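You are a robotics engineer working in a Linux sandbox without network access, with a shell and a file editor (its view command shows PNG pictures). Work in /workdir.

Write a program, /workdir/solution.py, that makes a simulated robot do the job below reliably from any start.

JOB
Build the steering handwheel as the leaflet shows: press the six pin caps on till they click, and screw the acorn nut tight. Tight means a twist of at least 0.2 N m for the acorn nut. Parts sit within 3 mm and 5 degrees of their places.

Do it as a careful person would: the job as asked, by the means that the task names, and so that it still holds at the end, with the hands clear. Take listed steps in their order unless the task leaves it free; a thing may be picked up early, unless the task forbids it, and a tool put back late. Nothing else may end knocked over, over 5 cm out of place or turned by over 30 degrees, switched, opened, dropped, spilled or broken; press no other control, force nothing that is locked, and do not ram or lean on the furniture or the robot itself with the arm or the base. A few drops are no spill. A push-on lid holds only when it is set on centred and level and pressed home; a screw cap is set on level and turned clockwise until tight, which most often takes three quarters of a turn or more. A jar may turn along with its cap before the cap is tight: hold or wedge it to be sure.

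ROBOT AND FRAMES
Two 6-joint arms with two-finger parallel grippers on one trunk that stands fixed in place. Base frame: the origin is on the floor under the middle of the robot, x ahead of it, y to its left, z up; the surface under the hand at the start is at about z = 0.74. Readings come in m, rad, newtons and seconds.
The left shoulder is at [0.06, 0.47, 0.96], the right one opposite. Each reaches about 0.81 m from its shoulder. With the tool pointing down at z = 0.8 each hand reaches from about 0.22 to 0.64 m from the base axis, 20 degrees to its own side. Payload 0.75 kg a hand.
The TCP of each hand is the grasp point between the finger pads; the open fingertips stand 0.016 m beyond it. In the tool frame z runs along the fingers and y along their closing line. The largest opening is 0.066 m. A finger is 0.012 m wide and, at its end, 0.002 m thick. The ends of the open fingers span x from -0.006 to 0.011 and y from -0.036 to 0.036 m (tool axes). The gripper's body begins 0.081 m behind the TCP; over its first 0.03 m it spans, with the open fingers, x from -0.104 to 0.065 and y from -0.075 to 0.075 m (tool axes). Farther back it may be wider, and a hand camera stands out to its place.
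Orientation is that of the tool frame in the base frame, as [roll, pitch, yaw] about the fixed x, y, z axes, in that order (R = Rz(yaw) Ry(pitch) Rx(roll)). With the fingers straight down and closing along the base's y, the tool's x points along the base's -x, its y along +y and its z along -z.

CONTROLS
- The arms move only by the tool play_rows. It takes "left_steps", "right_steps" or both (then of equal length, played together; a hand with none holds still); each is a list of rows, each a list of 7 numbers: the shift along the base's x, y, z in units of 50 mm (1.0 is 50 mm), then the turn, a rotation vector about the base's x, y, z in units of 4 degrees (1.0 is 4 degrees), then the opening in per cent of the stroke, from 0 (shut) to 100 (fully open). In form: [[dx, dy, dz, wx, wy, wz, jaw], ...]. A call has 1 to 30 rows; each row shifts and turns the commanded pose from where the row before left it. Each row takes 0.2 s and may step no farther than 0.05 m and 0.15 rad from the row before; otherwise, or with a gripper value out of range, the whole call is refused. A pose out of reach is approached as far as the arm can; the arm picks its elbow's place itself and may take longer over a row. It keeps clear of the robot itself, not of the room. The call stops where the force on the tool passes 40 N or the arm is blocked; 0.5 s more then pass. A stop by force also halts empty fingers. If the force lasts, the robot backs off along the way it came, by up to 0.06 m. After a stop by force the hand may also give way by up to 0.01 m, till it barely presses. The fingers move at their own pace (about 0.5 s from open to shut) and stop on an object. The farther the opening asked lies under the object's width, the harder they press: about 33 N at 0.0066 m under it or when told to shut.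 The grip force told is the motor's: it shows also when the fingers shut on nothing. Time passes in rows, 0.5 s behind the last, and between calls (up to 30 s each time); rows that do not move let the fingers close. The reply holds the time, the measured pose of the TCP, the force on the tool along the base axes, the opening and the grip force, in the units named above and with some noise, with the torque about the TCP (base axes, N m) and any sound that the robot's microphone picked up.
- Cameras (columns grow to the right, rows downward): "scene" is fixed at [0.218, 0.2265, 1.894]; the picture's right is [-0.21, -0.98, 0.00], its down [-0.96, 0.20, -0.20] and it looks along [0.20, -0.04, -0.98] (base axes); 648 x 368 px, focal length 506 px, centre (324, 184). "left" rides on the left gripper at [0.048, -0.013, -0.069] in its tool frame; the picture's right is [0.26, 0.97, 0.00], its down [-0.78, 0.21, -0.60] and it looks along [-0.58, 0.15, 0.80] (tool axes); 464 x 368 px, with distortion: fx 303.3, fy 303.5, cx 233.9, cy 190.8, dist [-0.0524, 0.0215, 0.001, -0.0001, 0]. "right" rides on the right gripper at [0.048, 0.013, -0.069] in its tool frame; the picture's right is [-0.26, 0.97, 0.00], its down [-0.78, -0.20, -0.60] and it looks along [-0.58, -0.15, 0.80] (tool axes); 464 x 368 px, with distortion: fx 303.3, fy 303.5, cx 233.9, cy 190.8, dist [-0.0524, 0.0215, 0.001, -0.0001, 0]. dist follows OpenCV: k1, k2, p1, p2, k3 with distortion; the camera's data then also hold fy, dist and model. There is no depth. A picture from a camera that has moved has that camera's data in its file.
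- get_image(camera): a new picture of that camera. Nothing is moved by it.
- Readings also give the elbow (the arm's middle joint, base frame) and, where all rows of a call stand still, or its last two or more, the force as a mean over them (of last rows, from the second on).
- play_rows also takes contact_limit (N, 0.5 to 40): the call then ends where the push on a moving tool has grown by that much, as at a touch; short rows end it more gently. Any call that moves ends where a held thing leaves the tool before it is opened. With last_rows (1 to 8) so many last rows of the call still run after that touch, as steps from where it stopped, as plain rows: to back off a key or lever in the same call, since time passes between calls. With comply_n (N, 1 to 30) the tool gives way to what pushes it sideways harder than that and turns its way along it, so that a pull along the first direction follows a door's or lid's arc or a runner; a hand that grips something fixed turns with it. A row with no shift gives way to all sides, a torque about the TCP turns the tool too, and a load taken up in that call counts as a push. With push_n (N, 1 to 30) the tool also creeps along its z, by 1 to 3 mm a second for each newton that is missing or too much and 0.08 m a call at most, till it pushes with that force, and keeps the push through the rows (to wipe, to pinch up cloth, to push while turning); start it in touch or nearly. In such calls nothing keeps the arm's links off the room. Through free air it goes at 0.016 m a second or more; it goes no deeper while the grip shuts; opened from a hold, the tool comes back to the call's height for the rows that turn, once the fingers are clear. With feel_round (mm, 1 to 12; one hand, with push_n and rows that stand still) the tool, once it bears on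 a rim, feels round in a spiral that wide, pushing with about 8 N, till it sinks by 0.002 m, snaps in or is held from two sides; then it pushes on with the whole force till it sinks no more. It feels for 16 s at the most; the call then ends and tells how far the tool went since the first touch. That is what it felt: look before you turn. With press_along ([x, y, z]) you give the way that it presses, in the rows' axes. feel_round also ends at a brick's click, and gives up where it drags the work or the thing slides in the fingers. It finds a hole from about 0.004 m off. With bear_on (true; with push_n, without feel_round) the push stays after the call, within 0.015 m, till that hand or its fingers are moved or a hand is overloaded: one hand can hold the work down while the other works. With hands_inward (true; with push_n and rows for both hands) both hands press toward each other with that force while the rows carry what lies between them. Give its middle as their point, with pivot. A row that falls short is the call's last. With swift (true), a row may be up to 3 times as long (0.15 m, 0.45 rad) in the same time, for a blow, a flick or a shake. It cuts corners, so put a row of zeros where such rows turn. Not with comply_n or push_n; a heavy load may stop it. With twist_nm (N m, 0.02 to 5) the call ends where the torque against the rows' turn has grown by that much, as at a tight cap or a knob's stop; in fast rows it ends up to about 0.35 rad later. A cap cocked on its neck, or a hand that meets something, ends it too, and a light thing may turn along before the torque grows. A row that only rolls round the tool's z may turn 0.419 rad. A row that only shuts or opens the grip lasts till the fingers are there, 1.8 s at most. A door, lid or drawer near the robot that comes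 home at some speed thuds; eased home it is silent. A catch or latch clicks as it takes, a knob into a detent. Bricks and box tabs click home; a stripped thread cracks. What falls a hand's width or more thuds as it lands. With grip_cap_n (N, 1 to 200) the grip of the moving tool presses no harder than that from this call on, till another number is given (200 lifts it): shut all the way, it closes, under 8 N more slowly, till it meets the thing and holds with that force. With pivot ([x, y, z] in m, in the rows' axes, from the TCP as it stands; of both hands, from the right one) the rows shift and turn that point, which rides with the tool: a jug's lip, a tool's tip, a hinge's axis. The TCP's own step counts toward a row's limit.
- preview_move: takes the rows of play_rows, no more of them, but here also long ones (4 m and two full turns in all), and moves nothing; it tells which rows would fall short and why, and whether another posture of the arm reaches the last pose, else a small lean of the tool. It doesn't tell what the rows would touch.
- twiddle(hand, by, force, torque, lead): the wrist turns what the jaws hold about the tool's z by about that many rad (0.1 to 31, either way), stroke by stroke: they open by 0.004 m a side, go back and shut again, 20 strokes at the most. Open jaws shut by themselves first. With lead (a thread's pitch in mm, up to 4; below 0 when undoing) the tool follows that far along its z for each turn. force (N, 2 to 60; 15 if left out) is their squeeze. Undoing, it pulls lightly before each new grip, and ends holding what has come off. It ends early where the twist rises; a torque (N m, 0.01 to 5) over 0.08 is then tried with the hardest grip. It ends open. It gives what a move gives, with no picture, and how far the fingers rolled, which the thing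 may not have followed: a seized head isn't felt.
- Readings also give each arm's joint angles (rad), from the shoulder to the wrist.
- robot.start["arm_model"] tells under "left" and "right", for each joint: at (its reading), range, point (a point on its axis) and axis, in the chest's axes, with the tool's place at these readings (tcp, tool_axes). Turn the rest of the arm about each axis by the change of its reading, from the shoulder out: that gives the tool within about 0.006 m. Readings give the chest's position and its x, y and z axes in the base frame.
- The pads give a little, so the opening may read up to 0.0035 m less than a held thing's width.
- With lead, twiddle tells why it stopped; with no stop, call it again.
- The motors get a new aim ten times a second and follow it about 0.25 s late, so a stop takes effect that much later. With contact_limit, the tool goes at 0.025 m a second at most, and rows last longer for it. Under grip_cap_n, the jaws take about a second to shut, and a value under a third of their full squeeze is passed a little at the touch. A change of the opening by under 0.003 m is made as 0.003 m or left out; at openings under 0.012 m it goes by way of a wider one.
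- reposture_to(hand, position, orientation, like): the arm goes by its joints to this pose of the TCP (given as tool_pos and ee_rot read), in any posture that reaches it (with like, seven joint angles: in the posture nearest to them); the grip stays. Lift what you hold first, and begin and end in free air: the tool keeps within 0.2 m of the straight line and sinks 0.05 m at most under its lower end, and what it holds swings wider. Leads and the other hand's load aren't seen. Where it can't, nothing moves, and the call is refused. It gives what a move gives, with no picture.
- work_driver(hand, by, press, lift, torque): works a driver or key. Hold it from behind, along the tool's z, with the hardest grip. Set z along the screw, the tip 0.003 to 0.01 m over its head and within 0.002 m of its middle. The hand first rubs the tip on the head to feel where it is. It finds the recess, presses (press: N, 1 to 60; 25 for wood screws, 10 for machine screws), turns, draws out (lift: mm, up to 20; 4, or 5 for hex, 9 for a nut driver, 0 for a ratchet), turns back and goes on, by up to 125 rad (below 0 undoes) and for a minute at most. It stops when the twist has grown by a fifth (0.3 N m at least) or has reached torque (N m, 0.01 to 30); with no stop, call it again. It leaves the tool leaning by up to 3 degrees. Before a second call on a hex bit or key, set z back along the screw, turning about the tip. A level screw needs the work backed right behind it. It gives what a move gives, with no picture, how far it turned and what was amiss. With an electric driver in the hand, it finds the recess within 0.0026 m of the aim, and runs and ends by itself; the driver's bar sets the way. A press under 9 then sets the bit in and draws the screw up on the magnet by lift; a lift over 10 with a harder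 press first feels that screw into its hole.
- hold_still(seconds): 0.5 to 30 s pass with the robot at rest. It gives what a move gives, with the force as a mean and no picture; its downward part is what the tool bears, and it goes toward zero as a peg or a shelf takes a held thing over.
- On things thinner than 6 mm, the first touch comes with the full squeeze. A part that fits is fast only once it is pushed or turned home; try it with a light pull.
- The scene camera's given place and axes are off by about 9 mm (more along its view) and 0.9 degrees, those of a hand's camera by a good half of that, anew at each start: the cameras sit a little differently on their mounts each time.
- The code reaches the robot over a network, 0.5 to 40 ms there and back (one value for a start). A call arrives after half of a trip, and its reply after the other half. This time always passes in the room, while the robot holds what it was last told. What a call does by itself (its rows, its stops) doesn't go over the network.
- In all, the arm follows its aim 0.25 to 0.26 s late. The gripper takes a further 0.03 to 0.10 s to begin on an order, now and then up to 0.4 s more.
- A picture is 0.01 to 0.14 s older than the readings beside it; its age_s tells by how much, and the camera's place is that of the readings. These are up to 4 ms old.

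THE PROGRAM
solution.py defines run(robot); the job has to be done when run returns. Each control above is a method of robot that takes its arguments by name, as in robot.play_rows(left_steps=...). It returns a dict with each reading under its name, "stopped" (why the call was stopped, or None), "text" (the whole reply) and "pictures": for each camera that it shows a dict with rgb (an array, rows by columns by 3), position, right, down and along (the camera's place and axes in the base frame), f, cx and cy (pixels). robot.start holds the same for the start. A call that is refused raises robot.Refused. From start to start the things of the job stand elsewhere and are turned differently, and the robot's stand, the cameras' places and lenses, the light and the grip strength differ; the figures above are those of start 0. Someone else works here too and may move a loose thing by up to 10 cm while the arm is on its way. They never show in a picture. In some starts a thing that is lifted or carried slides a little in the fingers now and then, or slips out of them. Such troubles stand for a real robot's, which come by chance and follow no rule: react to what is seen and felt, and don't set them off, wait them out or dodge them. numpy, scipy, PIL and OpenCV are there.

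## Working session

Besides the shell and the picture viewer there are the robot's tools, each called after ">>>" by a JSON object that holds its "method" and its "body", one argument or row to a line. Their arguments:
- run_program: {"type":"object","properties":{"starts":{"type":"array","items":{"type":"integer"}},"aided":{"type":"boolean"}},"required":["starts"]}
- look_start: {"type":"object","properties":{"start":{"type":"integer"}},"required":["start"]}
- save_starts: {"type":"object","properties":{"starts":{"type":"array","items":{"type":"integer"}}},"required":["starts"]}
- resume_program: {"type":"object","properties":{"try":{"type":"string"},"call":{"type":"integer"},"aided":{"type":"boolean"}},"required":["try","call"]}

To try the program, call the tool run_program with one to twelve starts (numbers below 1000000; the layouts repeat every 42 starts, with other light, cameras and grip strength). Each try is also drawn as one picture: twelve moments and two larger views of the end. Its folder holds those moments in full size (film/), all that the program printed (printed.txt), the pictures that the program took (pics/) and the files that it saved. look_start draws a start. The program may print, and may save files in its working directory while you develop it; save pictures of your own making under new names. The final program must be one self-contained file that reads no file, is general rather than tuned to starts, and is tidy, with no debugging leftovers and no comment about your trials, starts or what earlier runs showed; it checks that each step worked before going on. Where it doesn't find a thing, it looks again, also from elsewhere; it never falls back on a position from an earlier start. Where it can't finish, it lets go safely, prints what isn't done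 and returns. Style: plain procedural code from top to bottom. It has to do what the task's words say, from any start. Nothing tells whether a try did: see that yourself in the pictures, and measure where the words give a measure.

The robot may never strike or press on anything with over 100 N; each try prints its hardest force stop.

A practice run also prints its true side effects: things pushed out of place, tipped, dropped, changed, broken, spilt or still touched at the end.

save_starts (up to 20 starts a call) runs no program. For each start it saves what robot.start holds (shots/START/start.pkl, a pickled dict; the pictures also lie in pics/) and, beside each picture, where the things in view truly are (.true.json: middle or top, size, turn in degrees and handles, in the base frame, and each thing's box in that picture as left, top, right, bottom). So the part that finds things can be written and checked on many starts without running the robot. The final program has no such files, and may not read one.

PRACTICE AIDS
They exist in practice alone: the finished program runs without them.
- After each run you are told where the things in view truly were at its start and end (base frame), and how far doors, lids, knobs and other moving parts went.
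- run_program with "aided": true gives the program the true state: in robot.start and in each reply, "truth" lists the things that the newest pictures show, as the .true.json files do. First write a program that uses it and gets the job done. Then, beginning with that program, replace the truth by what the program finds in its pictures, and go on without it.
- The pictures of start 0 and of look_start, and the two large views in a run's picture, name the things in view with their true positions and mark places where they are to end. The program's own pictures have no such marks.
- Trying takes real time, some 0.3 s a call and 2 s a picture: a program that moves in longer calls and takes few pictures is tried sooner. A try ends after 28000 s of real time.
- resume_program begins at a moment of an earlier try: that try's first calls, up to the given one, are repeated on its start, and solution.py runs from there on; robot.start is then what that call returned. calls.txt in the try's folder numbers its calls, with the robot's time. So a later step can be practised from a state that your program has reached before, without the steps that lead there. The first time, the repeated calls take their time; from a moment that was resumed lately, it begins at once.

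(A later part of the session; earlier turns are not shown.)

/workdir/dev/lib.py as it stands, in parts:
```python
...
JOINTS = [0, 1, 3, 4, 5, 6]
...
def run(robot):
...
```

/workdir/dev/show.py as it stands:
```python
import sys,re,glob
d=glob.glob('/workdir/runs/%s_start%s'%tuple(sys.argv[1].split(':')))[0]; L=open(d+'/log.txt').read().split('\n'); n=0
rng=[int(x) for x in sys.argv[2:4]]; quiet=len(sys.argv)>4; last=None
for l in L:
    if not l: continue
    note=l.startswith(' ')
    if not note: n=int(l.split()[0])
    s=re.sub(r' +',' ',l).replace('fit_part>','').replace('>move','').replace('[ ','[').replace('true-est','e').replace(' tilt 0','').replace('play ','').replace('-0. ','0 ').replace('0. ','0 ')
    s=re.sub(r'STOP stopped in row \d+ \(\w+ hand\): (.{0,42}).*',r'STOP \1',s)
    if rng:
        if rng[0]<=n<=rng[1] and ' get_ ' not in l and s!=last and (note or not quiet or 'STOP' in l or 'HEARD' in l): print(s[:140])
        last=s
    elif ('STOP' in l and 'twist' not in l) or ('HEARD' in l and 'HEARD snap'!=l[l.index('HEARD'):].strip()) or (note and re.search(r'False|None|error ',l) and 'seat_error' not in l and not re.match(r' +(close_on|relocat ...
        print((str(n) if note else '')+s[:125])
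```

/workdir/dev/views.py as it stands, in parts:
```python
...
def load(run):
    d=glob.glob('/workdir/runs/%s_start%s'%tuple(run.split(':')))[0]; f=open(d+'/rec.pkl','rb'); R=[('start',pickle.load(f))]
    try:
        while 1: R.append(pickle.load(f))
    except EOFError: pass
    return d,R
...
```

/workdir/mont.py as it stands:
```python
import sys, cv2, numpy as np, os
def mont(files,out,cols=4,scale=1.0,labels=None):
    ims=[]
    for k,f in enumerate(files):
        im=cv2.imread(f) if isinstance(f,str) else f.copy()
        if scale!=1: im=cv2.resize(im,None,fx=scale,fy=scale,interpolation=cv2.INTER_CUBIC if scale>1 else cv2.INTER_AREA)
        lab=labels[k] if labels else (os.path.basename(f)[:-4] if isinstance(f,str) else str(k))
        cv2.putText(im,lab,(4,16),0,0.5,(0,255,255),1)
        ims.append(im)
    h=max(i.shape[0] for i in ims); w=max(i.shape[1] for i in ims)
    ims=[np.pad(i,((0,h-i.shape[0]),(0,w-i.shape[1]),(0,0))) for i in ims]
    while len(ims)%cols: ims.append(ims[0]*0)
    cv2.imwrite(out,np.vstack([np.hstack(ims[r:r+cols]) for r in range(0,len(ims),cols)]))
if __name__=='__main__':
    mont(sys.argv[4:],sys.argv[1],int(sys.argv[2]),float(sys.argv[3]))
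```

```bash
cd /workdir; cat dev/src/40_vision.py dev/src/50_colour.py
```

```text
# ---------------------------------------------------------------- fitting outlines to pictures

# Turns red, green and blue into brightness and two strengthened colour differences.
VIVID = np.array([[0.3, 1.5, 0], [0.4, -1.5, 1.5], [0.3, 0, -1.5]], np.float32)


def camera_pose(picture):
    return pose(nearest_rotation([picture["right"], picture["down"], picture["along"]]), picture["position"])


def project(view, points):
    """The pixels of points given in the camera's frame."""
    lens = view["lens"]
    return points[..., :2] / np.maximum(points[..., 2:], 0.003) * lens[[0, 1], [0, 1]] + lens[:2, 2]


def look(job, hand):
    """Takes a picture with a hand's camera and returns it as a view."""
    arm, picture = job[hand], job["robot"].get_image(camera=hand)["pictures"][hand]
    lens = np.array([[picture["f"], 0, picture["cx"]], [0, picture.get("fy", picture["f"]), picture["cy"]], [0, 0, 1]])
    rgb = cv2.undistort(picture["rgb"], lens, np.array(picture.get("dist", np.zeros(5)), float))
    # Both readings are a little noisy; their mean tells where the robot takes the camera to sit.
    arm["pictures"] += 1
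    given = inverse(forward(arm, arm["angles"])[0]) @ camera_pose(picture)
    arm["given_mount"] = displaced(arm["given_mount"], gap(given, arm["given_mount"]) / arm["pictures"])
    angles = joint_angles(arm, camera_pose(picture) @ inverse(arm["given_mount"]), arm["angles"])
    view = {"hand": hand, "lens": lens, "angles": (angles + arm["angles"]) / 2, "width": arm["width"],
            "image": cv2.GaussianBlur(rgb.astype(np.float32), (0, 0), 0.7)}
    return located(job, view)


def located(job, view):
    """Gives a view its camera's pose and the mask of what the fingers leave open."""
    arm = job[view["hand"]]
    view["tool"] = forward(arm, view["angles"] + arm["bias"])[0]
    view["pose"] = view["tool"] @ arm["mount"]
    hidden = np.zeros(view["image"].shape[:2], np.uint8)
    for corners in both_fingers(FINGER_BLADE, view["width"]) + both_fingers(FINGER_ROOT, view["width"]):
        pixels = project(view, placed(inverse(arm["mount"]), corners))
        cv2.fillConvexPoly(hidden, cv2.convexHull(np.round(pixels).astype(np.int32)), 1)
    hidden[[0, -1]], hidden[:, [0, -1]] = 1, 1
    view["open"] = 1 - cv2.dilate(hidden, np.ones((7, 7)))
    return view


def sample(image, pixels, mode=cv2.INTER_LINEAR):
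    """The image at a two-dimensional array of pixels; zero outside it."""
    pixels = np.clip(pixels, -10, 2000).astype(np.float32)
    return cv2.remap(image, pixels[..., 0], pixels[..., 1], mode)


def in_sight(view, points, things):
    """Which points of the room the view shows, not hidden by the fingers or these things."""
    seen = placed(inverse(view["pose"]), points)
    shown = (seen[:, 2] > 0.02) & (sample(view["open"], project(view, seen)[None], cv2.INTER_NEAREST)[0] > 0)
    rays = view["pose"][:3, 3] - points[shown]
    steps = np.r_[np.arange(0.001, 0.012, 0.001), np.arange(0.012, 0.11, 0.0025)]
    trail = points[shown, None] + steps[:, None] * (rays / np.linalg.norm(rays, axis=1)[:, None])[:, None]
    shown[shown] = ~within(things, trail).any(1)
    return shown


def visible_edges(view, group, others=()):
    """The edges that the view shows of a group of things, in the frame of its first."""
    eye = view["pose"][:3, 3]
    edges = np.vstack([placed_edges(body_pose(thing), outline(thing["kind"], placed(inverse(body_pose(thing)), eye)))
                       for thing in group])
    edges = edges[in_sight(view, edges[:, :3], list(group) + list(others))]
    return placed_edges(inverse(group[0]["pose"]), edges)


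def edge_pixels(view, seen, edges):
    """The pixels of edge points and the normals there, for a pose in the camera's frame."""
    pixels = project(view, placed(seen, edges[:, :3]))
    along = project(view, placed(seen, edges[:, :3] + 1e-4 * edges[:, 3:6])) - pixels
    return pixels, np.c_[-along[:, 1], along[:, 0]] / (np.linalg.norm(along, axis=1)[:, None] + 1e-12)


def find_edges(view, pixels, normals, shades, reach):
    """How far along each normal the likeliest edge lies, and its contrast."""
    offsets = np.arange(-reach - 1, reach + 1.01, 0.5)
    across = pixels[:, None] + offsets[:, None] * normals[:, None]
    sideways = 1.5 * np.c_[-normals[:, 1], normals[:, 0]][:, None]
    profile = sum(sample(view["image"], across + k * sideways) for k in (-1, 0, 1)) / 3
    change = profile[:, 2:] - profile[:, :-2]
    contrast = np.linalg.norm(change, axis=2)
    peaks = (contrast[:, 1:-1] >= contrast[:, :-2]) & (contrast[:, 1:-1] > contrast[:, 2:])
    peaks &= change[:, 1:-1, 1] * shades[:, None] >= 0
    peaks &= sample(view["open"], across[:, 2:-2], cv2.INTER_NEAREST) > 0
    score = peaks * np.sqrt(contrast[:, 1:-1]) * np.exp(-(offsets[2:-2] / reach) ** 2)
    rows, best = np.arange(len(pixels)), score.argmax(1) + 1
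    before, peak, after = (contrast[rows, best + k] for k in (-1, 0, 1))
    offset = offsets[best + 1] + 0.25 * (before - after) / np.minimum(before - 2 * peak + after, -1e-6)
    return offset, np.where(score.max(1) > 0, peak, 0)


def refine(view, seen, edges, spread, step, reaches):
    """Moves edges onto the picture's, from a step off the expected pose and held to it by spread.

    Returns the step, what the picture tells of it, and how far each point misses, with 1 for a near miss.
    """
    for reach in reaches:
        pixels, normals = edge_pixels(view, seen @ twist(step), edges)
        offset, contrast = find_edges(view, pixels, normals, edges[:, 6], reach)
        wanted = (pixels * normals).sum(1) + offset
        for _ in range(3):
            current = seen @ twist(step)
            points = placed(current, edges[:, :3])
            error = (project(view, points) * normals).sum(1) - wanted
            pull = normals * view["lens"][0, 0] / points[:, 2:]
            pull = np.c_[pull, -(pull * points[:, :2]).sum(1) / points[:, 2]] @ current[:3, :3]
            jacobian = np.c_[pull, np.cross(edges[:, :3], pull)]
            weight = np.clip(contrast / 15 - 0.2, 0, 1) / (1 + (error / (0.25 * reach)) ** 2) ** 2
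            weight /= (0.35 * reach) ** 2
            information = jacobian.T @ (jacobian * weight[:, None])
            step = step - np.linalg.solve(information + np.diag(spread ** -2),
                                          jacobian.T @ (weight * error) + step / spread ** 2)
    return step, information, np.where(contrast > 4, np.abs(error) / np.maximum(0.8, 0.12 / points[:, 2]), np.inf)


def outcome(expected, edges, step=np.zeros(6), information=np.zeros((6, 6)), misses=np.inf):
    """A fitted pose, with the number and share of matched points. Stripes are too often dull to count."""
    matched = np.broadcast_to(misses < 1.5, len(edges))[edges[:, 6] == 0]
    return {"pose": expected @ twist(step), "information": information,
            "matched": int(matched.sum()), "share": matched.sum() / max(len(matched), 1)}


def edge_directions(view, blur):
    """The way that the picture's edges run, as doubled angles, about as long for faint as for strong ones."""
    if blur not in view:
        soft = cv2.GaussianBlur(view["image"], (0, 0), blur) @ VIVID
        right, down = (cv2.Sobel(soft, cv2.CV_32F, *order) for order in ((1, 0), (0, 1)))
        doubled = np.dstack([(right ** 2 - down ** 2).sum(2), 2 * (right * down).sum(2)])
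        strength = np.linalg.norm(doubled, axis=2, keepdims=True)
        view[blur] = doubled / (strength + 30) ** 0.85 * view["open"][..., None]
    return view[blur]


def likely_steps(view, seen, edges, spread, count):
    """A few unlike steps off the expected pose that lay the edges along edges of the picture."""
    edges, chance = edges[::len(edges) // 120 + 1], np.random.default_rng(0)
    steps = np.zeros((1, 6))
    for scale, blur in ((1.1, 2.0), (0.25, 1.0)):
        steps = np.vstack([steps, np.resize(steps, (1200, 6)) + chance.normal(size=(1200, 6)) * spread * scale])
        turns = Rotation.from_rotvec(steps[:, 3:]).as_matrix().transpose(0, 2, 1)
        pixels, ahead = (project(view, placed(seen, points @ turns + steps[:, None, :3]))
                         for points in (edges[:, :3], edges[:, :3] + 1e-4 * edges[:, 3:6]))
        doubled = heading(2 * bearing((ahead - pixels).T)).T
        score = -(sample(edge_directions(view, blur), pixels) * doubled).sum(2).mean(1)
        best = []
        for _ in range(count):
            best.append(score.argmax())
            score[np.linalg.norm(pixels - pixels[best[-1]], axis=2).mean(1) < 3] = -np.inf
        steps = steps[best]
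    return list(steps)


def fit_edges(view, expected, edges, spread):
    """Fits edges, given in the frame of an expected pose, which may be off by spread along its axes."""
    if len(edges) < 12:
        return outcome(expected, edges)
    seen, spread = inverse(view["pose"]) @ expected, np.maximum(spread, 1e-6)
    starts = [np.zeros(6)] + likely_steps(view, seen, edges, spread, 4)
    schedules = [(5, 4, 3, 2, 2)] + [(12, 10, 8, 6, 5, 4, 3, 2, 2)] * int(spread.max() > 0.02)
    results = [refine(view, seen, edges, spread, step, reaches) for step in starts for reaches in schedules]
    return outcome(expected, edges, *max(results, key=lambda r: np.sum(r[2] < 1) - np.sum((r[0] / spread) ** 2) / 2))


def fit(view, group, spread, others=()):
    """Fits a rigid group of things, then again with the edges that show at the pose found."""
    expected, spread = group[0]["pose"], np.maximum(spread, 1e-6)
    rough = fit_edges(view, expected, visible_edges(view, group, others), spread)
    shift, step = rough["pose"] @ inverse(expected), untwist(inverse(expected) @ rough["pose"])
    edges = visible_edges(view, [{**thing, "pose": shift @ thing["pose"]} for thing in group], others)
    if min(len(edges), rough["matched"]) < 12:
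        return outcome(expected, edges, step)
    return outcome(expected, edges, *refine(view, inverse(view["pose"]) @ expected, edges, spread, step, (4, 3, 2, 2)))


# ---------------------------------------------------------------- the table seen from above

CELL = 0.002


def grid(low, high, cell):
    return np.stack(np.meshgrid(*(np.arange(a, b, cell) for a, b in zip(low, high)), indexing="ij"), -1)


def patch(view):
    """The cells of the table round the middle of a view."""
    ray = view["pose"][:3, :3] @ [0, -0.2, 1]
    middle = view["pose"][:2, 3] + ray[:2] * (view["pose"][2, 3] - TABLE) / max(-ray[2], 0.5)
    return middle + grid((-0.3, -0.3), (0.3, 0.3), CELL)


def tints(view):
    """How coloured, how brassy and how bright each pixel is, next to the grey mat."""
    if "tints" not in view:
        logs = np.log(view["image"] + 4)
        red, yellow, light = logs[..., 0] - logs[..., 1], logs[..., 1] - logs[..., 2], logs[..., 1]
        mat = (view["open"] > 0) & (light > np.percentile(light[view["open"] > 0], 40))
        mat &= red + yellow < np.percentile((red + yellow)[mat], 60)
        red, yellow, light = (plane - np.median(plane[mat]) for plane in (red, yellow, light))
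        view["tints"] = np.dstack([np.clip((red + yellow - 0.15) / 0.2, 0, 1),
                                   np.clip((yellow - 1.6 * red - 0.05) / 0.15, 0, 1) * (red + yellow > 0.25),
                                   light]).astype(np.float32)
    return view["tints"]


def from_above(view, cells, height):
    """The view's tints laid on cells at a height over the table, and which of them it shows."""
    seen = placed(inverse(view["pose"]), np.dstack([cells, np.full(cells.shape[:2], TABLE + height)]))
    pixels = project(view, seen)
    steep = view["pose"][2, 3] - TABLE - height > 0.45 * np.linalg.norm(seen, axis=2)
    shown = sample(view["open"], pixels, cv2.INTER_NEAREST) * (steep & (seen[..., 2] > 0.02))
    return sample(tints(view), pixels), shown.astype(np.float32)


def band(inner, outer):
    """A ring of cells."""
    size = int(outer / CELL) + 1
    radius = CELL * np.hypot(*np.mgrid[-size:size + 1, -size:size + 1])
    return ((radius >= inner) & (radius <= outer)).astype(np.float32)


def mean_over(plane, shown, stencil, least=0.5):
    """The mean under a stencil at each cell; NaN where too little of it is shown."""
    cover = cv2.filter2D(shown, -1, stencil, borderType=cv2.BORDER_CONSTANT)
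    total = cv2.filter2D(plane * shown, -1, stencil, borderType=cv2.BORDER_CONSTANT)
    return np.where(cover > least * stencil.sum(), total / np.maximum(cover, 1e-6), np.nan)


def peaks(score, cells, least, spacing):
    """The indices, best first, at which a score peaks above least."""
    score, found = np.nan_to_num(score, nan=-1.0), []
    while score.max() > least and len(found) < 8:
        found.append(np.unravel_index(score.argmax(), score.shape))
        score[np.linalg.norm(cells - cells[found[-1]], axis=2) < spacing] = -1
    return found


def rim_score(planes, shown):
    """How much each cell looks like the middle of a wooden rim."""
    coloured = planes[..., 0]
    return (mean_over(coloured, shown, band(RIM_IN + 0.005, RIM_OUT - 0.005), 0.35)
            - mean_over(coloured, shown, band(RIM_OUT + 0.006, RIM_OUT + 0.02), 0.25) / 2
            - mean_over(coloured, shown, band(0.05, RIM_IN - 0.008), 0.35) / 2)


def spot_frame(view):
    """The rough pose of the wheel frame, by its rim, brass hub and ribs; None if not in view."""
    cells = patch(view)
    planes, shown = from_above(view, cells, 0.018)
    hub = mean_over(planes[..., 1], shown, band(0, HUB_RADIUS - 0.005))
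    found = peaks(rim_score(planes, shown) + np.minimum(hub, 0.6), cells, 0.8, 1.0)
    if not found:
        return None
    planes, shown = from_above(view, cells, RIB_TOP)
    offsets = cells - cells[found[0]]
    ribs = (planes[..., 0] + planes[..., 1]) * shown * (np.abs(np.linalg.norm(offsets, axis=2) - 0.066) < 0.014)
    return level(*cells[found[0]], TABLE, np.angle(np.sum(ribs * np.exp(6j * bearing(offsets.T).T))) / 6)
```

```bash
cd /workdir; for s in 48 57 58; do echo == $s; python dev/show.py 032:$s | grep -v "confirm .* True" | sed 's/np.float64//g' | cut -c1-110 | head -24; done
```

```text
== 48
229 316s r pick p[444 -472 795] F[1 0 -2] w0.0 STOP the held thing left the tool; the commande
231 fit_part spoke False
466 track cap False #117 q0.00 n0 d[0 0 0 0 0 0.] e [40 -33 0] yaw -0
615 745s l thread_on>carry>travel p[351 172 831] F[-1 1 0] w0.0 STOP the held thing left the tool; the command
615 thread_on False
616 747s l let_go>set_jaw p[351 172 831] F[0 1 -1] w14.1 HEARD thud
620 fit_part cap False
632 track cap False #175 q0.00 n0 d[0 0 0 0 0 0.] e [27 73 0] yaw -0
665 track cap False #241 q0.65 n15 d[-17.4 1.8 -0.1 0 0 0.1] e [136 105 0] yaw 0
677 make_room False
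677 fit_part cap False
677 make_room False
677 fit_part cap False
677 make_room False
677 fit_part cap False
677 make_room False
677 fit_part cap False
677 make_room False
677 fit_part cap False
677 make_room False
677 fit_part cap False
677 make_room False
677 fit_part cap False
677 make_room False
== 57
376 track_held False #84 q0.52 n68 d[-0.6 -0.3 -1.3 0 0.1 -0.1] e [2 0 0] yaw 3 tilt 1
376 thread_on False
390 fit_part spoke False
405 track_held False #95 q0.54 n72 d[-0.2 -0.3 -1.4 0 -0.8 0 ] e [1 -1 0] yaw 3 tilt 2
405 thread_on False
419 fit_part spoke False
439 track_held False #108 q0.28 n38 d[0.3 -0.1 0.1 0 -0.1 -0.1] e [4 0 0] yaw 6 tilt 8
439 thread_on False
454 fit_part spoke False
470 track_held False #119 q0.48 n66 d[-0.4 -0.3 -1.8 0 0 -0.1] e [1 -1 1] yaw 4 tilt 1
470 thread_on False
484 fit_part spoke False
499 track_held False #130 q0.51 n71 d[-0.1 -0.3 -1.6 0 -0.3 0 ] e [1 -1 0] yaw 4 tilt 2
499 thread_on False
512 fit_part spoke False
527 track_held False #141 q0.50 n71 d[-0.4 -0.5 -1.6 0 0.2 -0.2] e [1 -1 1] yaw 5 tilt 1
527 thread_on False
541 fit_part spoke False
556 track_held False #152 q0.51 n71 d[-0.3 -0.3 -1.7 0 0.4 0 ] e [2 -1 1] yaw 4 tilt 1
556 thread_on False
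569 fit_part spoke False
== 58
206 track cap False #58 q0.45 n36 d[3.8 5.7 -0.3 0 0 -6.2] e [-339 -61 0] yaw 0
245 confirm cap False fallen False [(0.56), (0.54), (0.38), (0.39), (0.41), np
386 track spoke False #487 q0.33 n42 d[3.2 -16.5 0.3 0 0 -2.5] e [-19 49 0] yaw -0
1049 fit_part cap False
1049 fit_part cap False
1049 fit_part cap False
1049 fit_part cap False
1049 fit_part cap False
1049 fit_part cap False
1049 fit_part cap False
```

```bash
cd /workdir; python dev/show.py 032:57 300 392 q | cut -c1-130; cat dev/t52.py; python dev/t52.py 032:57:82 032:57:83 032:57:84 032:57:95
```

```text
 track spoke True #70 q0.92 n162 d[-0.7 -0.3 0.5 0 -0.1 -0.5] e [-2 -3 0] yaw -1
 relocate True
 make_room True
 shift_wheel True
 track spoke True #71 q0.91 n160 d[0.1 -0.9 0.3 0 -0.1 0 ] e [-2 -3 0] yaw -1
 track spoke True #72 q0.93 n167 d[-0.1 0.2 0.9 0 -0.1 0 ] e [-2 -3 0] yaw -1
 descend [-1.2 0.1 0.5 0.1] F1
 close_on True
 pick spoke right True cost 1.0 lean 0
 track_held True #73 q0.94 n104 d[0.1 -0.2 -0.8 -0.1 -0.3 0.5] e [1 -3 0] yaw -1 tilt 2
 track_wheel True #74 q0.85 n312 d[0.1 -0.5 -0.1 0.1 0 -0.3] e [1 -2 0] yaw -1
 descend [-0.6 0.4 -1.4 -0.1] F-1
 track_held True #75 q0.92 n107 d[0 0.1 0 0 0 0.1] e [0 -3 0] yaw -1 tilt 1
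 track_wheel True #76 q0.91 n267 d[-0.1 -0.3 0.5 0 0 0.2] e [1 -2 0] yaw -1
 descend [-0.9 -0.2 0.7 0 ] F1
 descend [-1. -0.4 0.3 0.1] F0
 descend [0.2 0.5 0.4 0.1] F2
 thread_on True
 track_wheel True #77 q0.89 n873 d[0.2 0.7 -0.4 -0.1 0 0.1] e [1 -2 0] yaw -0
 seat_error spoke [-0.7 0.1 0.3 0.2 -0.3 0 ] #78 q0.91 n144 d[-0.7 0.1 0.3 0.2 -0.3 0 ]
 on_seat True
 fit_part spoke True
 MARK 340 spoke [2]
 make_room True
 best_stroke left share 1.00 of [6. 11. 0 0 0 110.]
 track_wheel True #79 q0.93 n199 d[0.1 -1. 0.2 0 0 0.2] e [2 -1 0] yaw -0
 track_wheel True #80 q0.91 n143 d[-0.3 0.1 0 0 0 0 ] e [2 -2 0] yaw -0
 descend [0.1 0.4 0.1 -0.1] F1
 close_on True
 track_wheel True #81 q0.95 n185 d[-10.7 9.8 -0.7 0 0 -9.1] e [1 -2 0] yaw -0
 shift_wheel True
 track spoke True #82 q0.98 n171 d[0 0.4 0.4 0 0 0.1] e [-2 -3 0] yaw -1
 track spoke True #83 q0.95 n168 d[0.1 -0.4 0.8 -0.1 0 0 ] e [-2 -3 0] yaw -1
 descend [-1.5 -0.8 0.4 0.2] F2
 close_on True
 pick spoke right True cost 0.9 lean 0
 track_held False #84 q0.52 n68 d[-0.6 -0.3 -1.3 0 0.1 -0.1] e [2 0 0] yaw 3 tilt 1
 thread_on False
 descend [1.1 0.3 0.4 0 ] F3
 track spoke True #85 q0.94 n171 d[-1.3 0.2 0.7 -0.1 -0.1 -0.2] e [-1 -3 0] yaw -0
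 find_wheel True
 fit_part spoke False
 MARK 390 spoke [2]
 make_room True
 shift_wheel True
from views import *
def big(run,k,box=None):
    d=glob.glob('/workdir/runs/%s_start%s'%tuple(run.split(':')))[0]; im=cv2.imread(d+'/fits/%03d.png'%k)
    g=(im==(0,255,0)).all(2); m=(im==(255,0,255)).all(2); out=cv2.resize(im,None,fx=1.5,fy=1.5,interpolation=cv2.INTER_CUBIC)
    for mask,c in((g,(0,255,0)),(m,(255,0,255))):
        for y,x in zip(*np.nonzero(mask)): cv2.circle(out,(int(x*1.5+.5),int(y*1.5+.5)),1,c,-1)
    return out
if __name__=='__main__':
    sheet([big(a.rsplit(':',1)[0],int(a.rsplit(':',1)[1])) for a in sys.argv[1:]],2)
```

View /tmp/m.png

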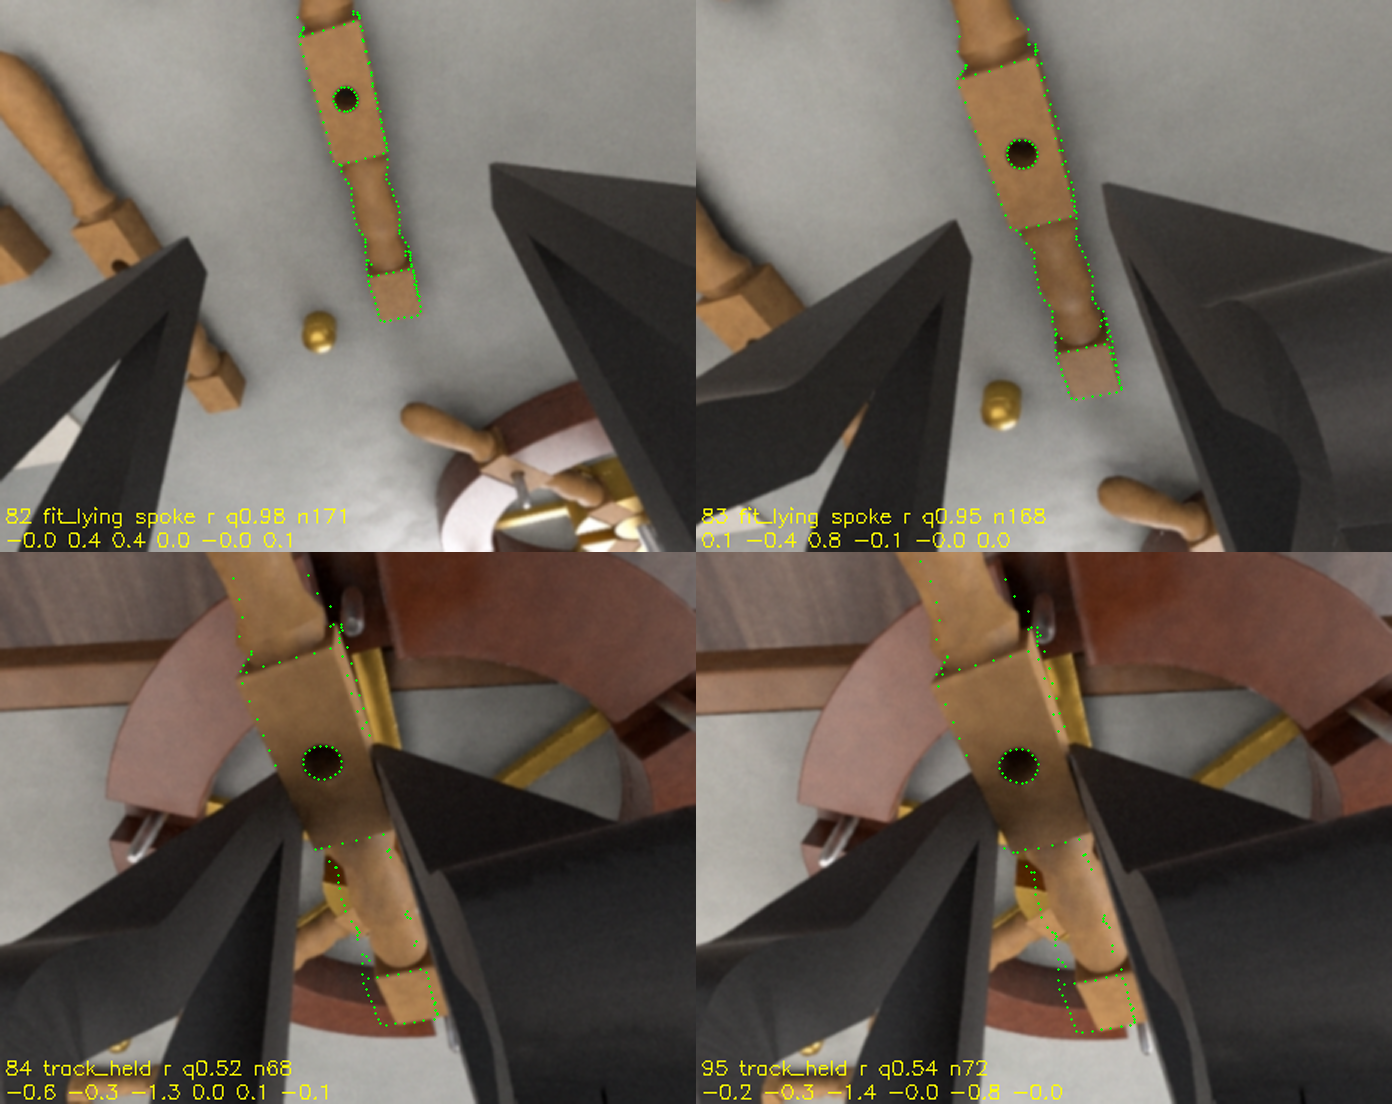

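```bash
cd /workdir; python dev/show.py 032:57 364 378 | cut -c1-130; echo; python dev/show.py 032:57 312 324 | cut -c1-130; grep -c . runs/032_start57/log.txt; grep -h "track_held" runs/029_start*/log.txt runs/032_start*/log.txt | awk '{print $2,$4}' | sed 's/q//' | awk '{b=int($2*10); c[b]++} END{for(k in c) print k,c[k]}' | sort -n
```

```text
 track spoke True #82 q0.98 n171 d[0 0.4 0.4 0 0 0.1] e [-2 -3 0] yaw -1
365 459s r close_on p[447 -331 792] F[1 0 1] w32.0
 track spoke True #83 q0.95 n168 d[0.1 -0.4 0.8 -0.1 0 0 ] e [-2 -3 0] yaw -1
367 460s r close_on p[448 -331 782] F[0 0 1] w32.0
368 461s r descend p[448 -331 772] F[0 0 0] w32.0
369 462s r descend p[447 -332 768] F[0 0 1] w32.0
370 463s r descend p[446 -332 764] F[0 -1 2] w32.0
 descend [-1.5 -0.8 0.4 0.2] F2
371 464s r close_on>set_jaw p[447 -331 764] F[1 0 4] w17.3
 close_on True
372 465s r pick p[447 -331 793] F[0 0 -1] w17.0
 pick spoke right True cost 0.9 lean 0
373 466s r thread_on>carry>travel p[448 -331 835] F[0 0 -2] w17.0
374 470s r thread_on>carry>travel p[261 -84 836] F[2 -4 0] w17.3
375 471s r thread_on>carry>travel p[258 -81 834] F[8 -7 0] w17.6
 track_held False #84 q0.52 n68 d[-0.6 -0.3 -1.3 0 0.1 -0.1] e [2 0 0] yaw 3 tilt 1
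 thread_on False
377 475s r put_down>carry>travel p[421 -317 835] F[-3 -1 -1] w17.0
378 476s r put_down>carry>travel p[445 -329 789] F[-2 0 0] w17.0

312 396s r close_on>set_jaw p[396 -358 764] F[1 0 3] w17.0
 close_on True
313 397s r pick p[395 -358 795] F[0 -1 -2] w17.0
 pick spoke right True cost 1.0 lean 0
314 398s r thread_on>carry>travel p[395 -358 834] F[0 0 -1] w16.6
315 400s r thread_on>carry>travel p[426 -103 829] F[-2 -3 0] w16.6
 track_held True #73 q0.94 n104 d[0.1 -0.2 -0.8 -0.1 -0.3 0.5] e [1 -3 0] yaw -1 tilt 2
 track_wheel True #74 q0.85 n312 d[0.1 -0.5 -0.1 0.1 0 -0.3] e [1 -2 0] yaw -1
317 401s r thread_on p[432 -103 827] F[4 4 -2] w16.6
318 402s r descend p[430 -104 824] F[4 4 -1] w16.6
319 402s r descend p[430 -105 822] F[3 3 -1] w16.6
320 403s r descend p[430 -104 821] F[2 3 -1] w16.6
321 404s r descend p[429 -103 822] F[2 2 0] w16.6
322 405s r descend p[429 -102 820] F[2 1 -1] w16.6
323 405s r descend p[429 -102 820] F[3 2 0] w16.6
324 406s r descend p[428 -103 818] F[2 2 -1] w16.6
 descend [-0.6 0.4 -1.4 -0.1] F-1
781
2 1
4 1
5 5
7 5
8 90
9 224
10 41
```

```bash
cd /workdir; python dev/show.py 032:54 | grep -v "confirm .* True" | sed 's/np.float64//g' | grep -v "fit_part\|thread_on F"| cut -c1-120 | head -60
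```

```text
200 track nut False #56 q0.64 n16 d[-0.2 -0.5 -0.5 0 0 -0.1] e [-4 -6 0] yaw 5
228 confirm nut False fallen False [(0.0), (0.0), (0.0), (0.0), (0.0), np.floa
255 track nut False #135 q0.00 n0 d[0 0 0 0 0 0.] e [13 -3 0] yaw -16
272 456s r search>scan>look_at>travel p[-570 -257 780] F[-3 0 -1] w65.7 STOP the arm was blocked; the commanded pose is
330 583s r search>scan>look_at>travel p[-461 -186 849] F[-4 0 -3] w65.7 STOP the arm was blocked; the commanded pose is
386 track nut False #240 q0.00 n0 d[0 0 0 0 0 0.] e [12 -4 0] yaw -30
409 confirm nut False fallen False [(0.15), (0.15), (0.0), (0.28), (0.23), np.
465 confirm nut False fallen False [(0.0), (0.0), (0.0), (0.0), (0.0), np.floa
656 search False
656 make_room False
708 track spoke False #646 q0.00 n0 d[0 0 0 0 0 0.] e [-10 -2 0] yaw -0
790 confirm spoke False fallen False #654 q0.32 n66 d[2.3 19.3 0.1 0 0 -7.3] e [-32 -3 0] yaw -2
798 confirm spoke False fallen False #660 q0.21 n44 d[0.1 -0.8 0.1 0 0 -1.6] e [21 15 0] yaw 7
819 confirm spoke False fallen False #664 q0.37 n55 d[8.6 4.8 0.1 0 0 0.1] e [15 -11 0] yaw -1
821 confirm spoke False fallen False #666 q0.26 n41 d[5.7 4.9 0 0 0 0.2] e [12 -12 0] yaw 0
826 track spoke False #669 q0.00 n0 d[0 0 0 0 0 0.] e [-8 -3 0] yaw -1
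871 track spoke False #674 q0.98 n60 d[0.2 1.8 0 0 0 -0.2] e [-10 -4 0] yaw -0
918 confirm spoke False fallen False #676 q0.31 n35 d[3.4 -3.4 0 0 0 6. ] e [15 -11 0] yaw -1
1005 search False
1005 make_room False
1129 search False
1129 make_room False
1163 2013s l search>scan>look_at>travel p[373 288 958] F[3 -1 0] w66.0 STOP the arm was blocked; the commanded pose is
1173 2029s l search>scan>look_at>travel p[312 415 1012] F[2 -1 1] w66.0 STOP the arm was blocked; the commanded pose is
1175 2031s r search>scan>park>travel p[531 -261 904] F[-44 -22 -7] w65.7 STOP the force on the tool passed its limit at 
1176 2032s l search>scan>look_at>travel p[314 414 1009] F[0 -1 0] w66.0 STOP the arm was blocked; the commanded pose is
1178 2033s r search>scan>park>travel p[532 -264 904] F[-47 -24 -7] w65.7 STOP the arm was blocked; the commanded pose is
1179 2033s l search>scan>look_at>travel p[316 414 1008] F[1 0 0] w66.0 STOP the arm was blocked; the commanded pose is
1181 2044s r search>scan>park>travel p[548 -306 916] F[-40 -21 -6] w65.7 STOP the arm was blocked; the commanded pose is
1182 2045s l search>scan>look_at>travel p[316 414 1008] F[0 0 -1] w66.0 STOP the arm was blocked; the commanded pose is
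1184 2046s r search>scan>park>travel p[546 -312 910] F[-6 -2 0] w65.7 STOP the arm was blocked; the commanded pose is
1185 2048s l search>scan>look_at>travel p[371 422 965] F[3 -1 0] w66.0 STOP the arm was blocked; the commanded pose is
1187 2049s r search>scan>park>travel p[554 -323 927] F[-27 -16 -2] w65.7 STOP the arm was blocked; the commanded pose is
1188 2049s l search>scan>look_at>travel p[372 422 965] F[-1 0 0] w66.0 STOP the arm was blocked; the commanded pose is
1312 track spoke False #712 q0.00 n0 d[0 0 0 0 0 0.] e [43 12 0] yaw 7
1360 track spoke False #724 q0.00 n0 d[0 0.2 0 0 0 0 ] e [41 13 0] yaw 7
1611 2524s r press_home>push p[272 -231 807] F[-1 0 8] w5.6 STOP the force on the tool passed its limit at 
1613 press_home False
1679 press_home False
1681 press_home False
1683 press_home False
1685 press_home False
1780 press_home False
1782 press_home False
1784 press_home False
1786 press_home False
1880 press_home False
1882 press_home False
1884 press_home False
1886 press_home False
1944 press_home False
1946 press_home False
1948 press_home False
1950 press_home False
2022 press_home False
2024 press_home False
2026 press_home False
2028 press_home False
2044 track_wheel False #889 q0.59 n258 d[0 0 0 0 0.1 0 ] e [-4 -3 -1] yaw -1
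2071 track_wheel False #902 q0.58 n266 d[0 0 0 0 0.1 0 ] e [-5 -4 -1] yaw -1
```

```bash
cd /workdir; python dev/show.py 032:54 180 280 | sed 's/np.float64//g'| cut -c1-130 | head -90
```

```text
180 258s r calibrate_arms>study_frame>travel p[508 -261 845] F[6 1 -1] w65.7
182 265s r calibrate_arms>study_frame>travel p[259 -309 885] F[1 2 -1] w65.7
184 270s r calibrate_arms>study_frame>travel p[306 -96 860] F[-1 -2 0] w65.7
186 276s r calibrate_arms>study_frame>park>travel p[298 -424 1006] F[2 0 0] w65.7
187 279s l calibrate_arms>study_frame>look_from_afar>look_at>travel p[280 -77 910] F[-2 4 0] w66.0
189 282s l calibrate_arms>study_frame>travel p[368 -129 848] F[-4 4 0] w66.0
191 284s l calibrate_arms>study_frame>travel p[382 -73 880] F[3 -5 0] w66.0
193 287s l calibrate_arms>study_frame>travel p[267 -120 882] F[-1 5 0] w66.0
 calibrate_arms True
 MARK 194 spoke [0, 2, 4]
195 291s l close_on>park>travel p[305 415 1010] F[1 0 -2] w66.0
196 295s r close_on>travel p[430 -162 825] F[-1 -1 1] w65.7
197 296s r close_on>travel p[421 -160 820] F[2 0 -1] w65.7
 track nut True #55 q0.79 n83 d[-1.6 -0.7 -0.8 0 0 -2.6] e [-4 -6 0] yaw 5
199 297s r close_on p[410 -161 818] F[2 2 -2] w39.7
 track nut False #56 q0.64 n16 d[-0.2 -0.5 -0.5 0 0 -0.1] e [-4 -6 0] yaw 5
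 close_on False
201 299s r pick>let_go>set_jaw p[409 -160 818] F[1 2 -2] w53.9
202 305s r pick>let_go p[175 -221 930] F[0 0 -2] w53.9
 pick nut right False cost 1.3 lean 44
 relocate True
203 309s r search>scan>look_at>travel p[90 -242 964] F[0 0 -1] w65.7
205 311s r search>scan>look_at>travel p[-101 -263 998] F[2 0 1] w65.7
206 313s r search>scan>look_at>travel p[6 -262 993] F[-2 0 1] w65.7
208 314s r search>scan>look_at>travel p[-112 -267 1005] F[1 0 0] w65.7
209 316s r search>scan>look_at>travel p[-20 -257 1002] F[-1 0 1] w65.7
211 334s r confirm>look_at>travel p[-118 -283 1019] F[2 0 -1] w65.7
212 335s r confirm>look_at>travel p[-94 -280 1003] F[0 0 -2] w65.7
214 337s r confirm>look_at>travel p[-175 -294 1037] F[2 -1 0] w65.7
215 339s r confirm>look_at>travel p[-139 -290 1026] F[-2 1 0] w65.7
 confirm nut False fallen True [(0.26), (0.3), (0.33), (0.29), (0.29), (0.24), n
217 341s r search>scan>look_at>travel p[-171 -295 1039] F[2 0 0] w65.7
218 343s r search>scan>look_at>travel p[-31 -274 1015] F[0 0 0] w65.7
220 344s r search>scan>look_at>travel p[-33 -274 1015] F[1 0 0] w65.7
221 346s r search>scan>look_at>travel p[35 -249 997] F[0 -2 -2] w65.7
223 347s r search>scan>look_at>travel p[35 -249 997] F[2 -1 -1] w65.7
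224 349s r search>scan>look_at>travel p[122 -262 983] F[0 -2 -1] w65.7
226 371s r confirm>look_at>travel p[38 -264 990] F[0 -2 -1] w65.7
227 372s r confirm>look_at>travel p[39 -262 988] F[-1 2 0] w65.7
 confirm nut False fallen False [(0.0), (0.0), (0.0), (0.0), (0.0), (0.0), np.fl
229 373s r search>scan>park>travel p[29 -264 990] F[0 0 -1] w65.7
230 373s r search>scan>park>travel p[29 -264 991] F[0 0 -2] w65.7
231 376s l search>scan>look_at>travel p[517 173 916] F[-4 3 0] w66.0
233 377s r search>scan>park>travel p[25 -264 992] F[0 -1 -1] w65.7
234 378s r search>scan>park>travel p[46 -278 992] F[-2 2 0] w65.7
235 380s l search>scan>look_at>travel p[434 154 939] F[-4 3 -1] w66.0
237 383s l search>scan>park>travel p[307 418 1013] F[2 0 1] w66.0
238 384s r search>scan>look_at>travel p[42 -278 992] F[0 -2 -1] w65.7
239 384s r search>scan>look_at>travel p[43 -278 991] F[0 2 -1] w65.7
241 403s r confirm>look_at>travel p[-20 -266 999] F[1 -2 -1] w65.7
242 404s r confirm>look_at>travel p[-20 -264 999] F[-1 2 1] w65.7
244 406s r confirm>look_at>travel p[-50 -269 1004] F[2 -1 -1] w65.7
245 407s r confirm>look_at>travel p[-46 -267 1000] F[-2 0 -1] w65.7
247 408s r confirm>look_at>travel p[-70 -272 1005] F[2 -2 -1] w65.7
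248 409s r confirm>look_at>travel p[-64 -272 1001] F[-1 1 0] w65.7
 confirm nut True fallen True [(0.0), (0.0), (0.0), (0.0), (0.0), (0.0), np.floa
 search True
250 410s r close_on>travel p[-85 -278 1006] F[1 -1 -1] w65.7
251 412s r close_on>travel p[16 -251 980] F[-1 0 0] w65.7
252 413s r close_on>travel p[21 -252 978] F[-2 1 1] w65.7
253 414s r close_on>travel p[3 -256 980] F[1 -1 0] w65.7
254 414s r close_on>travel p[5 -255 980] F[-1 1 0] w65.7
 track nut False #135 q0.00 n0 d[0 0 0 0 0 0.] e [13 -3 0] yaw -16
 close_on False
256 416s r pick>let_go>set_jaw p[5 -255 980] F[-1 0 1] w65.7
257 416s r pick>let_go p[-12 -262 983] F[2 0 -1] w65.7
258 417s r pick>let_go p[-13 -262 983] F[1 0 -1] w65.7
 pick nut right False cost 2.7 lean 40
 relocate True
259 420s r search>scan>look_at>travel p[92 -238 960] F[0 0 0] w65.7
260 422s r search>scan>look_at>travel p[185 -238 950] F[0 -1 -1] w65.7
262 426s r search>scan>look_at>travel p[-70 -265 944] F[-1 0 -1] w65.7
263 426s r search>scan>look_at>travel p[-70 -265 944] F[-1 1 -2] w65.7
265 431s r search>scan>look_at>travel p[-581 -289 958] F[3 -1 0] w65.7
266 436s r search>scan>look_at>travel p[-266 -213 934] F[-1 1 -2] w65.7
 confirm nut False fallen True [(0.0), (0.0), (0.0), (0.0), (0.0), (0.0), np.flo
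 confirm nut False fallen True [(0.0), (0.0), (0.0), (0.0), (0.0), (0.0), np.flo
 confirm nut False fallen True [(0.0), (0.0), (0.0), (0.0), (0.0), (0.0), np.flo
 confirm nut False fallen True [(0.0), (0.0), (0.0), (0.0), (0.0), (0.0), np.flo
268 453s r search>scan>look_at>travel p[-626 -262 964] F[8 -1 3] w65.7
269 454s r search>scan>look_at>travel p[-621 -261 963] F[7 -1 1] w65.7
271 454s r search>scan>look_at>travel p[-623 -261 1020] F[6 0 8] w65.7
272 456s r search>scan>look_at>travel p[-570 -257 780] F[-3 0 -1] w65.7 STOP the arm was blocked; the commanded pose is
274 460s r search>scan>look_at>travel p[-564 -258 833] F[2 -1 0] w65.7
275 464s r search>scan>look_at>travel p[-328 -265 880] F[-1 1 -2] w65.7
276 465s r search>scan>look_at>travel p[-328 -265 880] F[-1 2 -2] w65.7
277 466s r search>scan>look_at>travel p[-272 -266 882] F[-1 0 -1] w65.7
279 467s r search>scan>park>travel p[-271 -267 882] F[0 -1 -2] w65.7
280 468s r search>scan>park>travel p[-223 -280 892] F[0 1 -3] w65.7
```

View /workdir/runs/032_start57/film.png

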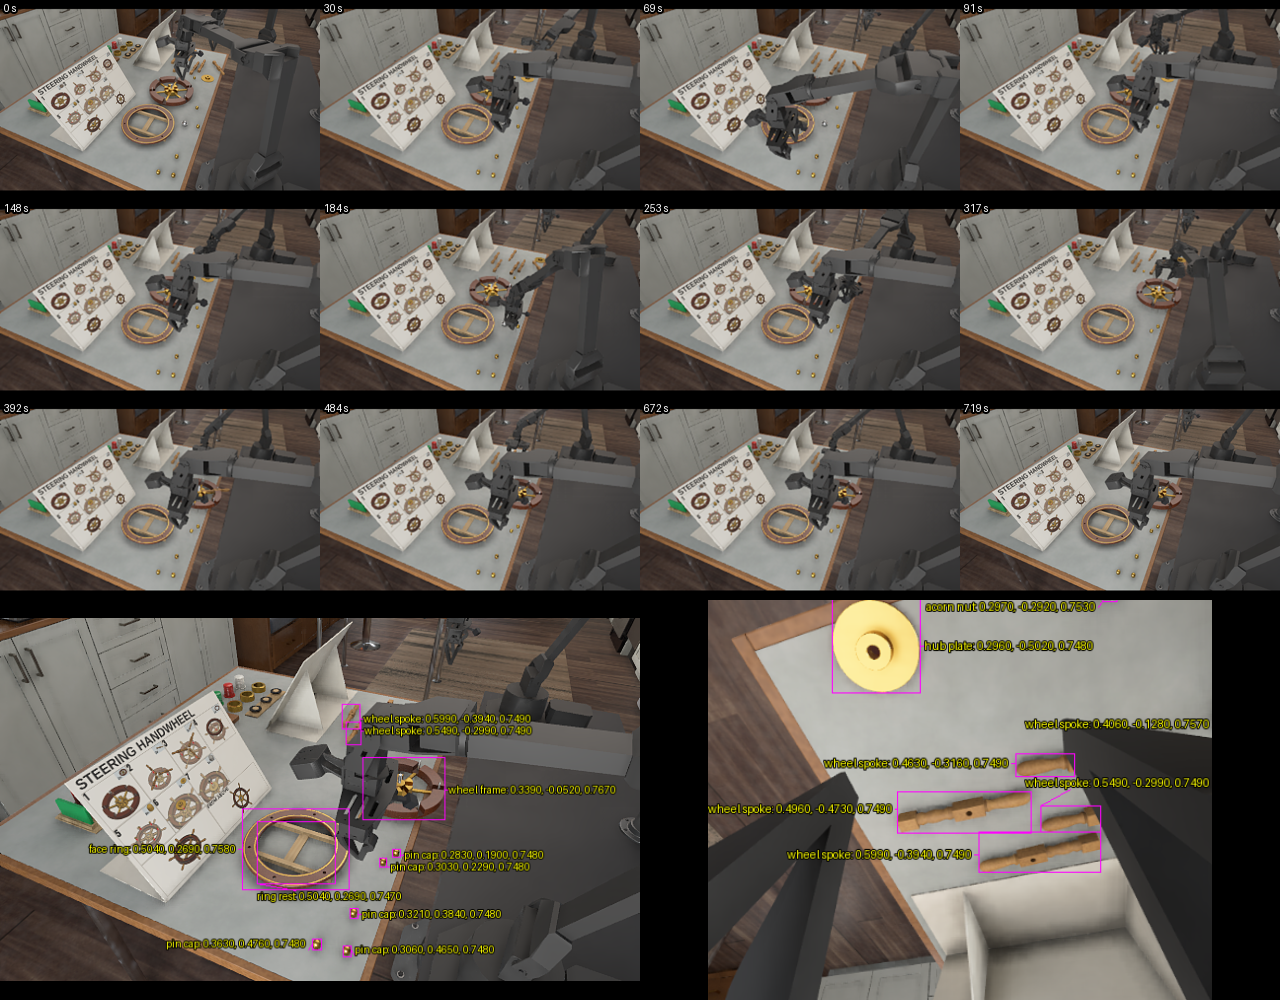

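```bash
cd /workdir; cat > dev/t61.py <<'E'
from dbg import *
import glob
def calls(run,a,b):
    d=glob.glob('/workdir/runs/%s_start%s'%tuple(run.split(':')))[0]; f=open(d+'/rec.pkl','rb'); st=pickle.load(f); n=0
    while n<b:
        try: name,r=pickle.load(f)
        except EOFError: return
        n+=1
        if n>=a: yield n,name,r
if __name__=='__main__':
    h=sys.argv[4]
    for n,name,r in calls(sys.argv[1],int(sys.argv[2]),int(sys.argv[3])):
        if name!='get_image':
            extra=[l for l in r['text'].split('\n') if not l.startswith(('left_','right_','time','chest'))]
            print(n,np.round(np.array(r[h+'_tool_pos'])*1e3),np.degrees(r[h+'_joint angles'])[JOINTS].round(),' / '.join(extra)[:260])
E
python dev/t61.py 032:54 184 208 right; python - <<'E'
import pickle,numpy as np
j=pickle.load(open('/workdir/runs/032_start54/job_194.pkl','rb')); print(np.degrees(j['right']['limits']).round(), np.degrees(j['right']['bias']).round(1),j['stations'],j['frame']['pose'][:3,3])
E
```

```text
184 [306. -96. 860.] [ 67.  42.  72. -24.  92. 164.] right joints allow a turn about the tool's z of: [0.175, -5.934]
186 [ 298. -424. 1006.] [ 10. -21. 122.   1.  80.  12.] right joints allow a turn about the tool's z of: [2.793, -3.142]
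187 [ 297. -423. 1006.] [ 10. -21. 122.   1.  80.  12.] left joints allow a turn about the tool's z of: [2.967, -2.967]
189 [ 297. -423. 1006.] [ 10. -21. 122.   1.  80.  12.] left joints allow a turn about the tool's z of: [2.269, -3.84]
191 [ 297. -423. 1006.] [ 10. -21. 122.   1.  80.  12.] left joints allow a turn about the tool's z of: [2.443, -3.491]
193 [ 297. -424. 1006.] [ 10. -21. 122.   1.  80.  12.] left joints allow a turn about the tool's z of: [3.142, -2.793]
195 [ 297. -424. 1006.] [ 10. -21. 122.   1.  80.  12.] left joints allow a turn about the tool's z of: [3.316, -2.793]
196 [ 430. -162.  825.] [ 39.  22. 119.  63.   2. -59.] right hand out of reach, approached as far as the arm can: row 13 (row 13: the arm can't take that pose from this posture; short by 0.024 m and 0.052 rad) / right joints allow a turn about the tool's z of: [5.061, -2.094]
197 [ 421. -160.  820.] [ 40.  22. 120.  69.   2. -64.] right hand out of reach, approached as far as the arm can: row 1 (row 1: the arm can't take that pose from this posture; short by 0.026 m and 0.0 rad) / right joints allow a turn about the tool's z of: [5.934, -2.967]
199 [ 410. -161.  818.] [ 41.  22. 121.  71.   1. -65.] right hand out of reach, approached as far as the arm can: row 1 (row 1: the arm can't take that pose from this posture; short by 0.026 m and 0.017 rad) / right joints allow a turn about the tool's z of: [5.934, -2.967]
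201 [ 409. -160.  818.] [ 41.  22. 121.  72.   1. -65.] right joints allow a turn about the tool's z of: [5.934, -2.967]
202 [ 175. -221.  930.] [  79.  -26.  148.  146.  -35. -109.] right joints allow a turn about the tool's z of: [4.887, -1.047]
203 [  90. -242.  964.] [  91.  -56.  165.  148.  -20. -111.] right hand out of reach, approached as far as the arm can: row 16 (row 16: the arm can't take that pose from this posture; short by 0.008 m and 0.035 rad) / right joints allow a turn about the tool's z of: [5.061, -1.222]
205 [-101. -263.  998.] [176. -17. 155.  98. -80. -13.] right hand out of reach, approached as far as the arm can: row 5 (row 5: joint 1 at its end (1 is at the shoulder); short by 0.023 m and 0.052 rad) / right joints allow a turn about the tool's z of: [3.142, -2.793]
206 [   6. -262.  993.] [155. -44. 156. 119. -71. -47.] right joints allow a turn about the tool's z of: [3.84, -2.094]
208 [-112. -267. 1005.] [175. -11. 143. 110. -86. -23.] right hand out of reach, approached as far as the arm can: row 3 (row 3: joint 1 at its end (1 is at the shoulder); short by 0.008 m and 0.017 rad) / right joints allow a turn about the tool's z of: [3.316, -2.618]
[[-175.  175.]
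 [-104.   70.]
 [   2.  178.]
 [-175.  175.]
 [-105.  126.]
 [-175.  175.]] [ 0.1  0.   0.1  1.3 -2.4 -2.3] [array([ 0.37, -0.25]), array([ 0.37, -0.16])] [ 0.36415115 -0.25308363  0.74      ]
```

```bash
cd /workdir; python dev/t61.py 032:57 372 378 right; ls runs/032_start57/pics | head -3; ls shots/15/pics; python - <<'E'
import cv2,numpy as np,glob
a=cv2.imread(glob.glob('/workdir/shots/15/pics/*scene.png')[0]); b=cv2.imread(glob.glob('/workdir/runs/032_start57/film/*')[0]); 
fs=sorted(glob.glob('/workdir/runs/032_start57/film/*')); print(fs); b=cv2.imread(fs[-3])
cv2.imwrite('/tmp/m.png',np.vstack([cv2.resize(a,(972,552)),cv2.resize(b,(972,552))]))
E
```

```text
372 [ 447. -331.  793.] [ 20.  28. 105.   0.  48. -67.] right joints allow a turn about the tool's z of: [4.189, -1.745]
373 [ 448. -331.  835.] [ 20.  23. 103.   0.  54. -67.] right joints allow a turn about the tool's z of: [4.189, -1.745]
374 [261. -84. 836.] [63. 27. 97. -3. 57. 55.] right joints allow a turn about the tool's z of: [1.92, -4.014]
375 [258. -81. 834.] [64. 27. 97. -1. 57. 55.] right joints allow a turn about the tool's z of: [1.92, -4.014]
377 [ 421. -317.  835.] [ 21.  21. 106.   3.  56. -66.] right joints allow a turn about the tool's z of: [4.189, -1.745]
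378 [ 445. -329.  789.] [ 20.  29. 105.   0.  48. -67.] right joints allow a turn about the tool's z of: [4.189, -1.745]
000_left.json
000_left.png
000_right.json
000_left.json
000_left.png
000_left.true.json
000_right.json
000_right.png
000_right.true.json
000_scene.json
000_scene.png
000_scene.true.json
['/workdir/runs/032_start57/film/00_0s.png', '/workdir/runs/032_start57/film/01_30s.png', '/workdir/runs/032_start57/film/02_69s.png', '/workdir/runs/032_start57/film/03_91s.png', '/workdir/runs/032_start57/film/04_148s.png', '/workdir/runs/032_start57/film/05_184s.png', '/workdir/runs/032_start57/film/06_253s.png', '/workdir/runs/032_start57/film/07_317s.png', '/workdir/runs/032_start57/film/08_392s.png', '/workdir/runs/032_start57/film/09_484s.png', '/workdir/runs/032_start57/film/10_672s.png', '/workdir/runs/032_start57/film/11_719s.png']
```

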